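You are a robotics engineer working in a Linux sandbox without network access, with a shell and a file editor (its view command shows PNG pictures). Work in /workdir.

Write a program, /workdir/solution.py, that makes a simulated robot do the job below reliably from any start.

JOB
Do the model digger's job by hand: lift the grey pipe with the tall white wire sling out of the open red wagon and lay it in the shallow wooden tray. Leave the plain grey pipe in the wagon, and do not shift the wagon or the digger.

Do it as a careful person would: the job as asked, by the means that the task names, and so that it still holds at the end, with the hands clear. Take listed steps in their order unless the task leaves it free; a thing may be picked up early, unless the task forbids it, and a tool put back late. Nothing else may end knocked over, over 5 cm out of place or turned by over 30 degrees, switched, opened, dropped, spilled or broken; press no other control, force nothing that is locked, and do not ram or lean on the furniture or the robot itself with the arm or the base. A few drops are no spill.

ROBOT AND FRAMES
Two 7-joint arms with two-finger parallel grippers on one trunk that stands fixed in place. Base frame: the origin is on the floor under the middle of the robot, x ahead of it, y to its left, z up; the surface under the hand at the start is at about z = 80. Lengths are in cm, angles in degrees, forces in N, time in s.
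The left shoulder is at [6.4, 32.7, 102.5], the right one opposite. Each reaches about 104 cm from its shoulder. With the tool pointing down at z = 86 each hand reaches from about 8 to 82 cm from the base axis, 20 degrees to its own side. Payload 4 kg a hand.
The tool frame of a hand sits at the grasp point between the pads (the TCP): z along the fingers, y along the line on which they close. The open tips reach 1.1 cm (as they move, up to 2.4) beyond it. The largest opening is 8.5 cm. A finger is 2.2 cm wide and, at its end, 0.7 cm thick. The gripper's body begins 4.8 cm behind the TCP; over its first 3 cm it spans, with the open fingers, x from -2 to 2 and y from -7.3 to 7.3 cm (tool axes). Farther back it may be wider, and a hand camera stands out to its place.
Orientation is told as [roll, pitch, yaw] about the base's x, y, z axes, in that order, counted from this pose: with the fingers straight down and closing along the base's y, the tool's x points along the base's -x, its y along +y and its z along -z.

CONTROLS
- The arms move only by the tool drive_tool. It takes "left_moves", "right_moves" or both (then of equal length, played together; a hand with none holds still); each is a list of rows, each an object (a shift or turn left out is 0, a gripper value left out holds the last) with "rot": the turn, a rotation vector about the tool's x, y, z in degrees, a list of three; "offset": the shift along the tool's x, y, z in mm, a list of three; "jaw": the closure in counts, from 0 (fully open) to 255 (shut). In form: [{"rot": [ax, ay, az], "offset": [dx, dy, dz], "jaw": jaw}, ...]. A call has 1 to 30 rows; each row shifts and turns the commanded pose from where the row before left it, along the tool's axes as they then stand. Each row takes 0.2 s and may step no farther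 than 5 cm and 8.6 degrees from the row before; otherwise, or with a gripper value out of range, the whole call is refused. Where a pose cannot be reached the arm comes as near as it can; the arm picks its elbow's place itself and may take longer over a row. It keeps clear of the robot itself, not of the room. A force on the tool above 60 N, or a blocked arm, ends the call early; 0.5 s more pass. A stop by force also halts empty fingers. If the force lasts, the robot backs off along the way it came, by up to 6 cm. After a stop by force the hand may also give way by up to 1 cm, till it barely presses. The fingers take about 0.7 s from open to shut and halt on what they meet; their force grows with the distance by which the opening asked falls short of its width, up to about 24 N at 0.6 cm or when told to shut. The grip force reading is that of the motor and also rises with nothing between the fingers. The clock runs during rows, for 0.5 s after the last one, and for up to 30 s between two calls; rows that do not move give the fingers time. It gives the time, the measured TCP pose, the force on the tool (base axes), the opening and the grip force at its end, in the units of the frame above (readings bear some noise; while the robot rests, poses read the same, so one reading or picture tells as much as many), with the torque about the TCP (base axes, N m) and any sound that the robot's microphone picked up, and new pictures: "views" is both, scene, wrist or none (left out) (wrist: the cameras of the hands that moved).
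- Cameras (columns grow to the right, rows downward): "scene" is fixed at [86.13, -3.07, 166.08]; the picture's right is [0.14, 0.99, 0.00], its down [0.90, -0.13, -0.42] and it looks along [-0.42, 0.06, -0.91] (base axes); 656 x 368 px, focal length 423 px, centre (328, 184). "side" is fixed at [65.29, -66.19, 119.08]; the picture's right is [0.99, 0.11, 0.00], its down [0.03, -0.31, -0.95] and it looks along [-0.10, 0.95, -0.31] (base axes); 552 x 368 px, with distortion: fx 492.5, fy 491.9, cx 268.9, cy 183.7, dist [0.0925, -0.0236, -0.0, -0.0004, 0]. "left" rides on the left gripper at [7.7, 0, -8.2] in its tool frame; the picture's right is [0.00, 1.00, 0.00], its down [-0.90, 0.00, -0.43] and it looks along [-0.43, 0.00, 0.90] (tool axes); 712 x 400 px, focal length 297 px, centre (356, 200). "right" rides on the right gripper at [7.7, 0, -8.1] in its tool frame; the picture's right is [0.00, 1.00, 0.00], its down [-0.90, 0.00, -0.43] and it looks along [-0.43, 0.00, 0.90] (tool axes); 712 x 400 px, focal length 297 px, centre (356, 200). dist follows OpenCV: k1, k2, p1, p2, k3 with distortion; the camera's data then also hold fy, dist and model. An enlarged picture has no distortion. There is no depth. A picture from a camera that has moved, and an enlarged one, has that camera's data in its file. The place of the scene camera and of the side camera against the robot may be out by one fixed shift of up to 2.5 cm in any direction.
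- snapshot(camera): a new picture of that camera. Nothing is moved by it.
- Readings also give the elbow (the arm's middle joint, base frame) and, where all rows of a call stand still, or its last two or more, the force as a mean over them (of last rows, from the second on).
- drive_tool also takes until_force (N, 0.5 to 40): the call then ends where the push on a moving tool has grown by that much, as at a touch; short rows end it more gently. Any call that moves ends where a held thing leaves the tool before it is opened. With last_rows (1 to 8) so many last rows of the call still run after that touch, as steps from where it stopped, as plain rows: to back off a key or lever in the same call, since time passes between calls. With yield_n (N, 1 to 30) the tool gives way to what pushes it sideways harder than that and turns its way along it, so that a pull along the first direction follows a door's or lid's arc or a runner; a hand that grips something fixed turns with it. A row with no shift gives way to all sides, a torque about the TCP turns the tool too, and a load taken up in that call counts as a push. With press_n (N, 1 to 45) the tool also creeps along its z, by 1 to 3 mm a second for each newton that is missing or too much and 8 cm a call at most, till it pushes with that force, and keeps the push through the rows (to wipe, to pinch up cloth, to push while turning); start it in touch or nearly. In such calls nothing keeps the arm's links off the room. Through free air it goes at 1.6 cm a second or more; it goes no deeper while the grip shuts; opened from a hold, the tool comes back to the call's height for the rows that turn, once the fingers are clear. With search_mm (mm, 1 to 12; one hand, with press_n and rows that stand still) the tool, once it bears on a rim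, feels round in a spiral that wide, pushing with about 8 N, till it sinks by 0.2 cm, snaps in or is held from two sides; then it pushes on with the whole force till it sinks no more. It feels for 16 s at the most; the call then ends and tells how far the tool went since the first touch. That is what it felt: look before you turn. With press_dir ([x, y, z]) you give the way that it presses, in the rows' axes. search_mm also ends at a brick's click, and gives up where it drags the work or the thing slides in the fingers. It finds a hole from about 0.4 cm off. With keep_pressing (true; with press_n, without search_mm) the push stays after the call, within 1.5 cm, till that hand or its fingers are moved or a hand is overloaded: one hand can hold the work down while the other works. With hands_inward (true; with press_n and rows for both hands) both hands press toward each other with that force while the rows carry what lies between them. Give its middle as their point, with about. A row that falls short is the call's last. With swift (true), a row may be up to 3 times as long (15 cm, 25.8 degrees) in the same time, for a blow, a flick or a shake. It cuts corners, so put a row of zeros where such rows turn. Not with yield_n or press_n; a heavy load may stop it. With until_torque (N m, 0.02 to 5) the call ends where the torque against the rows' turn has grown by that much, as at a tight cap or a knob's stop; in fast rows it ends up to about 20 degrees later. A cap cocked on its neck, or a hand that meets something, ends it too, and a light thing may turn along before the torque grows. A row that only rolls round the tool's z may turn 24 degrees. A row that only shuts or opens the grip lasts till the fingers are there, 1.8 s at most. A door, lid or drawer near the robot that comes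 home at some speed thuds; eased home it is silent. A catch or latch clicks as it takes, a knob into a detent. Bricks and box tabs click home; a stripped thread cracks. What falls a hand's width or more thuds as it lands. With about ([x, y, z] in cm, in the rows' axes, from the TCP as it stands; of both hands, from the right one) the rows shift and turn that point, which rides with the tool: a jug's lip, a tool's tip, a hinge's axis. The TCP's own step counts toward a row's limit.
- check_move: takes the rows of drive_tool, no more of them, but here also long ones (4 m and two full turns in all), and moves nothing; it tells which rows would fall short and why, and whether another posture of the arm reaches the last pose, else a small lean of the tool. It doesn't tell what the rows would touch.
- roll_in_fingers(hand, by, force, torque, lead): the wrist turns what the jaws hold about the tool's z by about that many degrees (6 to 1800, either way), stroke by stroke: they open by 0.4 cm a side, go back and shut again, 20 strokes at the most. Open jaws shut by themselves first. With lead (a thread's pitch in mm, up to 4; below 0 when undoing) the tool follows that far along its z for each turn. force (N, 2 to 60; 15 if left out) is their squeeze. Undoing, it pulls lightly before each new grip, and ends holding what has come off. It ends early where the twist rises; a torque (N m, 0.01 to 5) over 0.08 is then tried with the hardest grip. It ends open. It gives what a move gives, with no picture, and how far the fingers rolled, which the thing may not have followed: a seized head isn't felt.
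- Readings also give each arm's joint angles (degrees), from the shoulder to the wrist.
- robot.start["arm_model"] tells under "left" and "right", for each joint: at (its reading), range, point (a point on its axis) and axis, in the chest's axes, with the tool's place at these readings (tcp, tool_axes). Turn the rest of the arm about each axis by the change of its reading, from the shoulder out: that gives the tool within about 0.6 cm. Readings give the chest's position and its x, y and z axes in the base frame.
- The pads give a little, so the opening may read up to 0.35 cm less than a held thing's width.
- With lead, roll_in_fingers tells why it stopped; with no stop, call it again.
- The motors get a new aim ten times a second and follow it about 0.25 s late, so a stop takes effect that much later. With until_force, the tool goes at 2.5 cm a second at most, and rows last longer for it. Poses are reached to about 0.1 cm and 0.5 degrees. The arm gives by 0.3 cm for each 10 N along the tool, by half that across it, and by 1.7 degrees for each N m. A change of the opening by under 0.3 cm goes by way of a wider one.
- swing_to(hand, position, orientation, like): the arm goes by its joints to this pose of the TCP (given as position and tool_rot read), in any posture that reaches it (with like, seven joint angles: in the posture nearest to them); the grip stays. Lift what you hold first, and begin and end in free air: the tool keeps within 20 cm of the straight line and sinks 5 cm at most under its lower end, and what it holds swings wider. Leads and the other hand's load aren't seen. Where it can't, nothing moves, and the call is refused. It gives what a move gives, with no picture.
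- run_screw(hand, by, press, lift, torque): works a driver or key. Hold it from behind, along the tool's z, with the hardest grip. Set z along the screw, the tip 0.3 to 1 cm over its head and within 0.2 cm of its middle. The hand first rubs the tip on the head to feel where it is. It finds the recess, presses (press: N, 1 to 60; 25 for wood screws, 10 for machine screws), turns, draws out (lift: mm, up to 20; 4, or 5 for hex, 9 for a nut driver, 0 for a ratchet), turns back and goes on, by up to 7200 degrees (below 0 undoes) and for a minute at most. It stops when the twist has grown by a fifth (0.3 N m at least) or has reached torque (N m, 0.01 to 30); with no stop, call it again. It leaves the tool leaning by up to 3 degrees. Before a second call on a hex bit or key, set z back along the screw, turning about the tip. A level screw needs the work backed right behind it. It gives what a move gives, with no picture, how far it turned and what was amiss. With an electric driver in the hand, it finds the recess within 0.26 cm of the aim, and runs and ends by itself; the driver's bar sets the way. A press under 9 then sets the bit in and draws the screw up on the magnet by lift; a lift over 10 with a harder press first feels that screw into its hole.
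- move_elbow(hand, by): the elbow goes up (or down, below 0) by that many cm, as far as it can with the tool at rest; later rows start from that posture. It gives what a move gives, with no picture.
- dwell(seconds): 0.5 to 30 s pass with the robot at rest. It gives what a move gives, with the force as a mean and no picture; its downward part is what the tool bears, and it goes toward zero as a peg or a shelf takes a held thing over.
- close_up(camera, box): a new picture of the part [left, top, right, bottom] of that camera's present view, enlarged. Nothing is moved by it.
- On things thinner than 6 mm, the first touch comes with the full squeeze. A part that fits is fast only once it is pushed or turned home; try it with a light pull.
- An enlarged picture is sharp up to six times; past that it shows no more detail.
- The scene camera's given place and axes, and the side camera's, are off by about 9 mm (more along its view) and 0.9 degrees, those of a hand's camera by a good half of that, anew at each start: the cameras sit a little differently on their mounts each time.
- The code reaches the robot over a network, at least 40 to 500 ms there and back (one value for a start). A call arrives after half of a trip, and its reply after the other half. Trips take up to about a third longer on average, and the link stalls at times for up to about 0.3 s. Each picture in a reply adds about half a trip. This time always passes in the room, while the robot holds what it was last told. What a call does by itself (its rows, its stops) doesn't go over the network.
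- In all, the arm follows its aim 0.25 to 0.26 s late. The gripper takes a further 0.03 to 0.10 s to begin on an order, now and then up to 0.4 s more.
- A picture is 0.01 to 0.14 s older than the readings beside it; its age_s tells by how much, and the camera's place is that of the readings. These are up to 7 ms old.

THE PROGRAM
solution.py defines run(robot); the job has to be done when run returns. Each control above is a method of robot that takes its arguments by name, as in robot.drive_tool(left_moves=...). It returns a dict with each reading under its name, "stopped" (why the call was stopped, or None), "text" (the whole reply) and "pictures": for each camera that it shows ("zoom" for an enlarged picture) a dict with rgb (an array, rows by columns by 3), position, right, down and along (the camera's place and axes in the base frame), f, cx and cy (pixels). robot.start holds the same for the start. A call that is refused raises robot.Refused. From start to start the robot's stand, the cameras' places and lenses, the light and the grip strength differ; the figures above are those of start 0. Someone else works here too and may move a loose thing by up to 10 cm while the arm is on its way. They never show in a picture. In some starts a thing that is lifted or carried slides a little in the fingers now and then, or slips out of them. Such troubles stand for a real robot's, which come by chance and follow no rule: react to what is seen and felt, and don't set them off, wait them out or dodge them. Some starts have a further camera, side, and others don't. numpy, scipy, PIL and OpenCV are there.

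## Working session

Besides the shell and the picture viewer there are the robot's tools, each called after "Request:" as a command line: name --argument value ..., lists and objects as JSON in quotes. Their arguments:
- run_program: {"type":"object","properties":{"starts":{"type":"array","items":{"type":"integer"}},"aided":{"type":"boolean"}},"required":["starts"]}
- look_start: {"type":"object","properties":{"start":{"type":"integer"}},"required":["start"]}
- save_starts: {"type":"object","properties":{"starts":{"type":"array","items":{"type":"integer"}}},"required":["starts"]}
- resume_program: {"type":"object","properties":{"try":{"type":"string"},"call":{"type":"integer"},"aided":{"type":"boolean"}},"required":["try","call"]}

Start 0 reads:
t: 0.0
left_position: [38.69, 24.93, 114.5]
left_tool_rot: [0.0, -0.1, 0.0]
left_ft_force: [0.1, 0.1, -0.7]
left_torque: [-0.03, 0.0, -0.02]
left_opening: 8.53
left_finger_force: 0.1
left_joint angles: [127.4, -30.7, 73.0, 86.8, 29.9, 101.3, 129.5]
left_elbow: [19.63, 49.12, 139.37]
right_position: [43.02, -16.23, 113.8]
right_tool_rot: [0.0, 0.0, 0.0]
right_ft_force: [0.6, -0.6, -0.1]
right_torque: [0.0, 0.0, -0.03]
right_opening: 8.54
right_finger_force: 0.0
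right_joint angles: [0.0, 15.5, -34.0, 74.2, 8.6, 92.8, 147.5]
right_elbow: [16.88, -33.58, 143.07]
chest position: [-0.01, -0.01, 102.48]
chest axes: [[1.0, -0.0002, 0.0], [0.0002, 1.0, 0.0], [0.0, 0.0, 1.0]]
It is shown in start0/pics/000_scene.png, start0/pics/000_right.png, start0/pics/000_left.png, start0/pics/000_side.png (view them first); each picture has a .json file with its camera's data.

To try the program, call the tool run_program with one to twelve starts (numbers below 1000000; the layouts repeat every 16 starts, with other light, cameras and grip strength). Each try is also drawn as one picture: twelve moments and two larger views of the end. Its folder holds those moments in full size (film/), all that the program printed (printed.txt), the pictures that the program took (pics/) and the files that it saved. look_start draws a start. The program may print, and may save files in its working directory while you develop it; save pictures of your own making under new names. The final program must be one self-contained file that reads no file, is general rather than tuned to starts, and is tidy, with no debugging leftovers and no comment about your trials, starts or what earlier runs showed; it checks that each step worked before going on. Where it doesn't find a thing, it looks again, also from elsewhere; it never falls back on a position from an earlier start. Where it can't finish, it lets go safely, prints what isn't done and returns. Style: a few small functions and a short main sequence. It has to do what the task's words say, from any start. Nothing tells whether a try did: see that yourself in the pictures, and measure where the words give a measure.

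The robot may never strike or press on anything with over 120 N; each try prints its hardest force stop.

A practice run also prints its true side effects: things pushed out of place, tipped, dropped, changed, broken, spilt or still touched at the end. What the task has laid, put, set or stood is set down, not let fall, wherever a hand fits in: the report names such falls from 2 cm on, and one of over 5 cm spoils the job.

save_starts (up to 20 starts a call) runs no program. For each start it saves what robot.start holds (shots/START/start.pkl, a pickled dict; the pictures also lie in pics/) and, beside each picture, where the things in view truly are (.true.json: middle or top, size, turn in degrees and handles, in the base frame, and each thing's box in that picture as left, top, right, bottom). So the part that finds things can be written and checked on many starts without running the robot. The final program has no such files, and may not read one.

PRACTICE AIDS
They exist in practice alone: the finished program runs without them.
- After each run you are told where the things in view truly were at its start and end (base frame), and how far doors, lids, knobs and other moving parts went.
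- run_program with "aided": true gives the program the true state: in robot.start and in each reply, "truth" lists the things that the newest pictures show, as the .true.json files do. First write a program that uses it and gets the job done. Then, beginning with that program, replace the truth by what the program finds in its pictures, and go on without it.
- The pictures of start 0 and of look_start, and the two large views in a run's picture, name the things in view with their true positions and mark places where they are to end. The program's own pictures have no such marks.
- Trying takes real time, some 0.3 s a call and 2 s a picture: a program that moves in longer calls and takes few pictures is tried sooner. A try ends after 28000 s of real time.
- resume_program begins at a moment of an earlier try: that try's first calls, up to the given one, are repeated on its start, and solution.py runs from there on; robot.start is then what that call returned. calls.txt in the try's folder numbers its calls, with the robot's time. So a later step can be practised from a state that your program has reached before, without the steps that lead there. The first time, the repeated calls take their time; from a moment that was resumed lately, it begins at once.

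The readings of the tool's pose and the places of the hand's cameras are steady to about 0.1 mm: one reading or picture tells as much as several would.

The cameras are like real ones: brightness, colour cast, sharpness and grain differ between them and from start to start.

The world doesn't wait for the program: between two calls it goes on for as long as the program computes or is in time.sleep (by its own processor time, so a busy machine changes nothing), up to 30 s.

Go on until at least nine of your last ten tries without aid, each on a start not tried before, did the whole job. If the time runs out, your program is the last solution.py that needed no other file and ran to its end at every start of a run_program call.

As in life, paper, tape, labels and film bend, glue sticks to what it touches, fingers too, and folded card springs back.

```bash
cd /workdir; ls -laR . | head -50; cat start0/pics/*.json
```

```text
.:
total 16
drwxr-xr-x  4 agent agent 4096 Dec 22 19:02 .
drwxr-xr-x 22 root  root  4096 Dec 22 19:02 ..
drwxr-xr-x  2 agent agent 4096 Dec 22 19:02 pics
drwxr-xr-x  3 agent agent 4096 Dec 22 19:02 start0

./pics:
total 8
drwxr-xr-x 2 agent agent 4096 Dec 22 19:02 .
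drwxr-xr-x 4 agent agent 4096 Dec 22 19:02 ..

./start0:
total 12
drwxr-xr-x 3 agent agent 4096 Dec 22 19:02 .
drwxr-xr-x 4 agent agent 4096 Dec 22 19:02 ..
drwxr-xr-x 2 agent agent 4096 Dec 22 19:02 pics

./start0/pics:
total 1232
drwxr-xr-x 2 agent agent   4096 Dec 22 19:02 .
drwxr-xr-x 3 agent agent   4096 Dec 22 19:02 ..
-rw-r--r-- 1 agent agent    194 Jan  1  1970 000_left.json
-rw-r--r-- 1 agent agent 317463 Jan  1  1970 000_left.png
-rw-r--r-- 1 agent agent    190 Jan  1  1970 000_right.json
-rw-r--r-- 1 agent agent 327143 Jan  1  1970 000_right.png
-rw-r--r-- 1 agent agent    195 Jan  1  1970 000_scene.json
-rw-r--r-- 1 agent agent 318781 Jan  1  1970 000_scene.png
-rw-r--r-- 1 agent agent    273 Jan  1  1970 000_side.json
-rw-r--r-- 1 agent agent 267060 Jan  1  1970 000_side.png
{"position": [30.9, 24.98, 122.55], "right": [-0.0005, 1.0, -0.0019], "down": [0.9022, 0.0013, 0.4314], "along": [0.4314, -0.0015, -0.9022], "f": 296.6, "cx": 356.0, "cy": 200.0, "age_s": 0.042}{"position": [35.23, -16.2, 121.81], "right": [0.0006, 1.0, -0.001], "down": [0.9028, -0.0001, 0.43], "along": [0.43, -0.0011, -0.9028], "f": 296.6, "cx": 356.0, "cy": 200.0, "age_s": 0.038}{"position": [86.13, -3.07, 166.08], "right": [0.1387, 0.9903, 0.0], "down": [0.8986, -0.1258, -0.4203], "along": [-0.4163, 0.0583, -0.9074], "f": 423.2, "cx": 328.0, "cy": 184.0, "age_s": 0.034}{"position": [65.29, -66.19, 119.08], "right": [0.9943, 0.1064, 0.0], "down": [0.0329, -0.3071, -0.9511], "along": [-0.1012, 0.9457, -0.3088], "f": 492.5, "cx": 268.9, "cy": 183.7, "fy": 491.9, "dist": [0.0925, -0.0236, -0.0, -0.0004, 0], "model": "radial", "age_s": 0.037}
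```

View /workdir/start0/pics/000_scene.png

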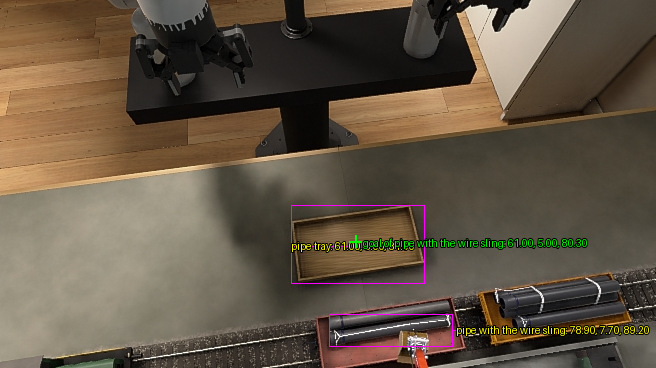

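View /workdir/start0/pics/000_right.png

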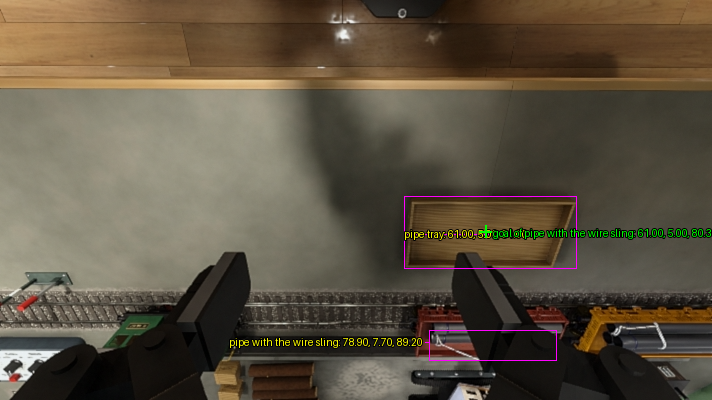

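View /workdir/start0/pics/000_left.png

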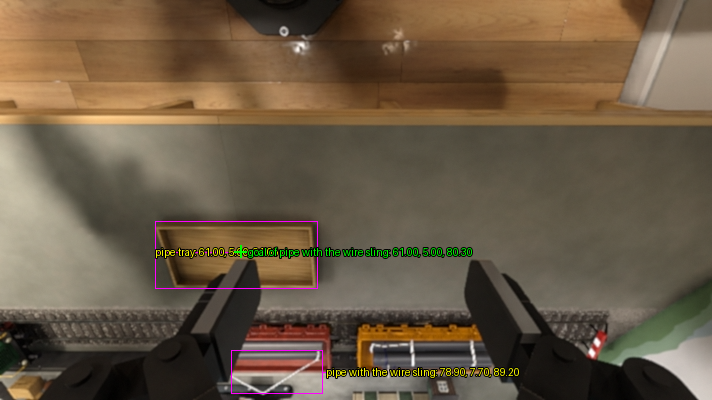

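View /workdir/start0/pics/000_side.png

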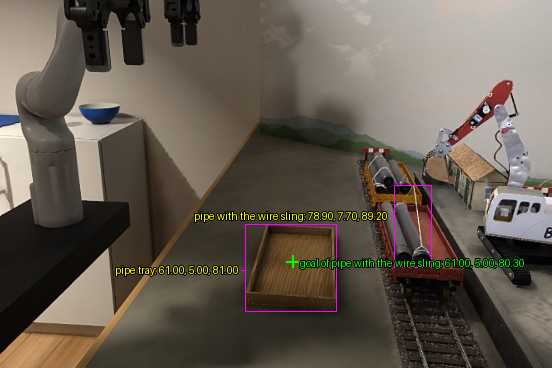

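Request:
save_starts --starts '[0,1,2,3,4,5,6,7,8,9,10,11,12,13,14,15]'

```text
shots/0: start.pkl, pics/000_scene.true.json, pics/000_right.true.json, pics/000_left.true.json, pics/000_side.true.json
shots/1: start.pkl, pics/000_scene.true.json, pics/000_right.true.json, pics/000_left.true.json, pics/000_side.true.json
shots/2: start.pkl, pics/000_scene.true.json, pics/000_right.true.json, pics/000_left.true.json, pics/000_side.true.json
shots/3: start.pkl, pics/000_scene.true.json, pics/000_right.true.json, pics/000_left.true.json, pics/000_side.true.json
shots/4: start.pkl, pics/000_scene.true.json, pics/000_right.true.json, pics/000_left.true.json, pics/000_side.true.json
shots/5: start.pkl, pics/000_scene.true.json, pics/000_right.true.json, pics/000_left.true.json, pics/000_side.true.json
shots/6: start.pkl, pics/000_scene.true.json, pics/000_right.true.json, pics/000_left.true.json, pics/000_side.true.json
shots/7: start.pkl, pics/000_scene.true.json, pics/000_right.true.json, pics/000_left.true.json, pics/000_side.true.json
shots/8: start.pkl, pics/000_scene.true.json, pics/000_right.true.json, pics/000_left.true.json, pics/000_side.true.json
shots/9: start.pkl, pics/000_scene.true.json, pics/000_right.true.json, pics/000_left.true.json, pics/000_side.true.json
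shots/10: start.pkl, pics/000_scene.true.json, pics/000_right.true.json, pics/000_left.true.json, pics/000_side.true.json
shots/11: start.pkl, pics/000_scene.true.json, pics/000_right.true.json, pics/000_left.true.json, pics/000_side.true.json
shots/12: start.pkl, pics/000_scene.true.json, pics/000_right.true.json, pics/000_left.true.json, pics/000_side.true.json
shots/13: start.pkl, pics/000_scene.true.json, pics/000_right.true.json, pics/000_left.true.json, pics/000_side.true.json
shots/14: start.pkl, pics/000_scene.true.json, pics/000_right.true.json, pics/000_left.true.json, pics/000_side.true.json
shots/15: start.pkl, pics/000_scene.true.json, pics/000_right.true.json, pics/000_left.true.json, pics/000_side.true.json
```

```bash
cd /workdir; ls -R shots | head -40; nproc; free -g; python3 -c "import cv2, scipy, numpy; print(cv2.__version__, scipy.__version__, numpy.__version__)"; pip list 2>/dev/null
```

```text
shots:
0
1
10
11
12
13
14
15
2
3
4
5
6
7
8
9

shots/0:
pics
start.pkl

shots/0/pics:
000_left.json
000_left.png
000_left.true.json
000_right.json
000_right.png
000_right.true.json
000_scene.json
000_scene.png
000_scene.true.json
000_side.json
000_side.png
000_side.true.json

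shots/1:
pics
start.pkl

2
               total        used        free      shared  buff/cache   available
Mem:               3           0           3           0           0           3
Swap:              0           0           0
4.12.0 1.16.1 2.3.5
```

```bash
cd /workdir; cat shots/0/pics/000_scene.true.json; echo; python3 -c "
import pickle, json
s=pickle.load(open('shots/0/start.pkl','rb'))
for k,v in s.items():
    if k=='pictures':
        for c,p in v.items(): print(c,{a:(b if a!='rgb' else b.shape) for a,b in p.items()})
    else: print(k,':',v)
for i in range(16):
    s=pickle.load(open(f'shots/{i}/start.pkl','rb'))
    print(i, s['left_position'], s['right_position'], s['chest position'], s['pictures']['scene']['position'], list(s['pictures']))
    for t in json.load(open(f'shots/{i}/pics/000_scene.true.json')): print('   ',t)
"
```

```text
{"time_s": 0.0, "things": [{"name": "pipe with the wire sling", "centre": [78.9, 7.7, 89.2], "size": [21.5, 2.3, 8.1], "yaw": -90.0, "tilt": 0, "foot_top_z": [85.1, 93.2], "box": [329, 314, 452, 346]}, {"name": "pipe tray", "top": [61.0, 5.0, 80.3], "size": [23.8, 11.2], "yaw": -90.0}, {"name": "pipe tray", "centre": [61.0, 5.0, 81.0], "size": [25.0, 12.4, 2.0], "yaw": -90.0, "tilt": 0, "foot_top_z": [80.0, 82.0], "box": [291, 205, 424, 283]}]}
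stopped : None
text : t: 0.0
left_position: [38.69, 24.93, 114.5]
left_tool_rot: [0.0, -0.1, 0.0]
left_ft_force: [0.1, 0.1, -0.7]
left_torque: [-0.03, 0.0, -0.02]
left_opening: 8.53
left_finger_force: 0.1
left_joint angles: [127.4, -30.7, 73.0, 86.8, 29.9, 101.3, 129.5]
left_elbow: [19.63, 49.12, 139.37]
right_position: [43.02, -16.23, 113.8]
right_tool_rot: [0.0, 0.0, 0.0]
right_ft_force: [0.6, -0.6, -0.1]
right_torque: [0.0, 0.0, -0.03]
right_opening: 8.54
right_finger_force: 0.0
right_joint angles: [0.0, 15.5, -34.0, 74.2, 8.6, 92.8, 147.5]
right_elbow: [16.88, -33.58, 143.07]
chest position: [-0.01, -0.01, 102.48]
chest axes: [[1.0, -0.0002, 0.0], [0.0002, 1.0, 0.0], [0.0, 0.0, 1.0]]
t : 0.0
left_position : [38.69, 24.93, 114.5]
left_tool_rot : [0.0, -0.1, 0.0]
left_ft_force : [0.1, 0.1, -0.7]
left_torque : [-0.03, 0.0, -0.02]
left_opening : 8.53
left_finger_force : 0.1
left_joint angles : [127.4, -30.7, 73.0, 86.8, 29.9, 101.3, 129.5]
left_elbow : [19.63, 49.12, 139.37]
right_position : [43.02, -16.23, 113.8]
right_tool_rot : [0.0, 0.0, 0.0]
right_ft_force : [0.6, -0.6, -0.1]
right_torque : [0.0, 0.0, -0.03]
right_opening : 8.54
right_finger_force : 0.0
right_joint angles : [0.0, 15.5, -34.0, 74.2, 8.6, 92.8, 147.5]
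right_elbow : [16.88, -33.58, 143.07]
chest position : [-0.01, -0.01, 102.48]
chest axes : [[1.0, -0.0002, 0.0], [0.0002, 1.0, 0.0], [0.0, 0.0, 1.0]]
scene {'position': array([ 86.13,  -3.07, 166.08]), 'right': array([0.1387, 0.9903, 0.    ]), 'down': array([ 0.8986, -0.1258, -0.4203]), 'along': array([-0.4163,  0.0583, -0.9074]), 'f': 423.2, 'cx': 328.0, 'cy': 184.0, 'age_s': 0.034, 'rgb': (368, 656, 3)}
right {'position': array([ 35.23, -16.2 , 121.81]), 'right': array([ 6.e-04,  1.e+00, -1.e-03]), 'down': array([ 9.028e-01, -1.000e-04,  4.300e-01]), 'along': array([ 0.43  , -0.0011, -0.9028]), 'f': 296.6, 'cx': 356.0, 'cy': 200.0, 'age_s': 0.038, 'rgb': (400, 712, 3)}
left {'position': array([ 30.9 ,  24.98, 122.55]), 'right': array([-5.0e-04,  1.0e+00, -1.9e-03]), 'down': array([0.9022, 0.0013, 0.4314]), 'along': array([ 0.4314, -0.0015, -0.9022]), 'f': 296.6, 'cx': 356.0, 'cy': 200.0, 'age_s': 0.042, 'rgb': (400, 712, 3)}
side {'position': array([ 65.29, -66.19, 119.08]), 'right': array([0.9943, 0.1064, 0.    ]), 'down': array([ 0.0329, -0.3071, -0.9511]), 'along': array([-0.1012,  0.9457, -0.3088]), 'f': 492.5, 'cx': 268.9, 'cy': 183.7, 'fy': 491.9, 'dist': array([ 0.0925, -0.0236, -0.    , -0.0004,  0.    ]), 'model': 'radial', 'age_s': 0.037, 'rgb': (368, 552, 3)}
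arm_model : {'left': {'at': [127.39, -30.73, 73.02, 86.81, 29.93, 101.29, 129.47], 'range': [[-175.0, 175.0], [-126.0, 126.0], [-175.0, 175.0], [2.0, 145.0], [-175.0, 175.0], [-117.0, 117.0], [-175.0, 175.0]], 'point': [[6.0, 33.0, -12.84], [6.43, 32.67, 0.0], [13.46, 40.83, 18.08], [19.52, 49.06, 36.48], [32.06, 32.99, 40.9], [38.65, 24.97, 42.98], [38.66, 24.95, 26.24]], 'axis': [[0.0, 0.0, -1.0], [0.7945, -0.6073, 0.0], [0.3103, 0.4059, 0.8596], [0.7313, 0.4758, -0.4887], [0.6237, -0.7565, 0.1969], [0.7715, 0.6363, 0.0006], [0.0012, -0.0005, -1.0]], 'slides': [False, False, False, False, False, False, False], 'tcp': [38.67, 24.94, 12.03], 'tool_axes': [[-1.0, -0.0008, -0.0012], [-0.0008, 1.0, -0.0005], [0.0012, -0.0005, -1.0]]}, 'right': {'at': [-0.04, 15.51, -33.96, 74.23, 8.6, 92.76, 147.47], 'range': [[-175.0, 175.0], [-126.0, 126.0], [-175.0, 175.0], [2.0, 145.0], [-175.0, 175.0], [-117.0, 117.0], [-175.0, 175.0]], 'point': [[6.0, -33.0, -12.84], [6.0, -33.54, 0.0], [11.62, -34.18, 20.27], [16.91, -33.65, 40.64], [34.12, -21.93, 41.74], [43.03, -16.23, 42.25], [43.02, -16.21, 25.51]], 'axis': [[0.0, 0.0, 1.0], [0.0008, 1.0, 0.0], [-0.2674, 0.0002, -0.9636], [-0.5377, 0.8298, 0.1494], [-0.8422, -0.537, -0.0484], [-0.5376, 0.8432, 0.0], [-0.0002, -0.0001, 1.0]], 'slides': [False, False, False, False, False, False, False], 'tcp': [43.03, -16.21, 11.3], 'tool_axes': [[-1.0, 0.0002, -0.0002], [0.0002, 1.0, 0.0001], [0.0002, 0.0001, -1.0]]}}
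0 [38.69, 24.93, 114.5] [43.02, -16.23, 113.8] [-0.01, -0.01, 102.48] [ 86.13  -3.07 166.08] ['scene', 'right', 'left', 'side']
    time_s
    things
1 [40.41, 21.91, 112.29] [41.92, -18.9, 108.22] [-0.02, -0.01, 102.48] [ 77.43  -2.63 171.15] ['scene', 'right', 'left', 'side']
    time_s
    things
2 [43.42, 15.1, 113.55] [43.71, -14.29, 107.23] [-0.02, -0.01, 102.49] [ 65.2   -2.4  166.27] ['scene', 'right', 'left', 'side']
    time_s
    things
3 [40.72, 21.42, 114.27] [44.91, -9.79, 111.75] [0.01, -0.0, 102.5] [ 74.32  18.58 164.58] ['scene', 'right', 'left', 'side']
    time_s
    things
4 [42.77, 16.83, 107.25] [41.17, -20.5, 108.82] [-0.01, 0.01, 102.47] [ 87.5   11.95 164.26] ['scene', 'right', 'left', 'side']
    time_s
    things
5 [41.87, 18.99, 113.02] [43.02, -16.2, 110.03] [0.01, 0.02, 102.5] [ 66.25  -1.97 166.9 ] ['scene', 'right', 'left', 'side']
    time_s
    things
6 [39.85, 22.98, 111.89] [44.82, -10.27, 112.49] [0.01, -0.0, 102.48] [ 85.53   9.08 161.87] ['scene', 'right', 'left', 'side']
    time_s
    things
7 [48.7, 24.08, 103.91] [49.29, -22.94, 105.98] [0.01, -0.01, 102.48] [ 73.     5.75 166.74] ['scene', 'right', 'left', 'side']
    time_s
    things
8 [42.22, 18.17, 106.8] [41.99, -18.73, 110.5] [-0.02, -0.0, 102.49] [ 63.67   1.46 166.52] ['scene', 'right', 'left', 'side']
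    time_s
    things
9 [41.92, 18.91, 112.95] [43.16, -15.78, 113.13] [-0.02, -0.0, 102.48] [ 78.25  -5.25 163.94] ['scene', 'right', 'left', 'side']
    time_s
    things
10 [42.65, 17.2, 107.35] [44.08, -13.14, 111.27] [0.0, -0.01, 102.47] [ 65.58 -23.21 162.08] ['scene', 'right', 'left', 'side']
    time_s
    things
11 [40.51, 21.76, 112.09] [41.55, -19.71, 108.88] [0.02, -0.0, 102.49] [ 80.25  -5.46 166.01] ['scene', 'right', 'left', 'side']
    time_s
    things
12 [41.4, 20.1, 111.61] [41.3, -20.2, 108.02] [-0.01, -0.01, 102.49] [ 86.85 -11.79 166.86] ['scene', 'right', 'left', 'side']
    time_s
    things
13 [42.2, 18.21, 112.9] [43.6, -14.62, 109.49] [-0.0, -0.01, 102.48] [ 75.73   9.8  163.82] ['scene', 'right', 'left', 'side']
    time_s
    things
14 [40.19, 22.31, 114.16] [41.91, -18.94, 111.62] [-0.0, 0.0, 102.45] [ 64.15   8.45 173.46] ['scene', 'right', 'left', 'side']
    time_s
    things
15 [49.97, 21.36, 105.24] [49.49, -22.49, 106.07] [-0.01, -0.0, 102.48] [ 84.65  -8.6  160.93] ['scene', 'right', 'left', 'side']
    time_s
    things
```

```bash
cd /workdir; mkdir -p work; python3 -c "
import cv2, numpy as np
for cam in ['scene','side']:
  for k in range(2):
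    ims=[]
    for i in range(k*8,k*8+8):
        im=cv2.imread(f'shots/{i}/pics/000_{cam}.png'); cv2.putText(im,str(i),(5,25),0,0.9,(0,255,255),2); ims.append(im)
    h=max(a.shape[0] for a in ims); w=max(a.shape[1] for a in ims)
    ims=[np.pad(a,((0,h-a.shape[0]),(0,w-a.shape[1]),(0,0))) for a in ims]
    cv2.imwrite(f'work/m_{cam}{k}.png',np.vstack([np.hstack(ims[j*2:j*2+2]) for j in range(4)]))
"
```

```text
(no output)
```

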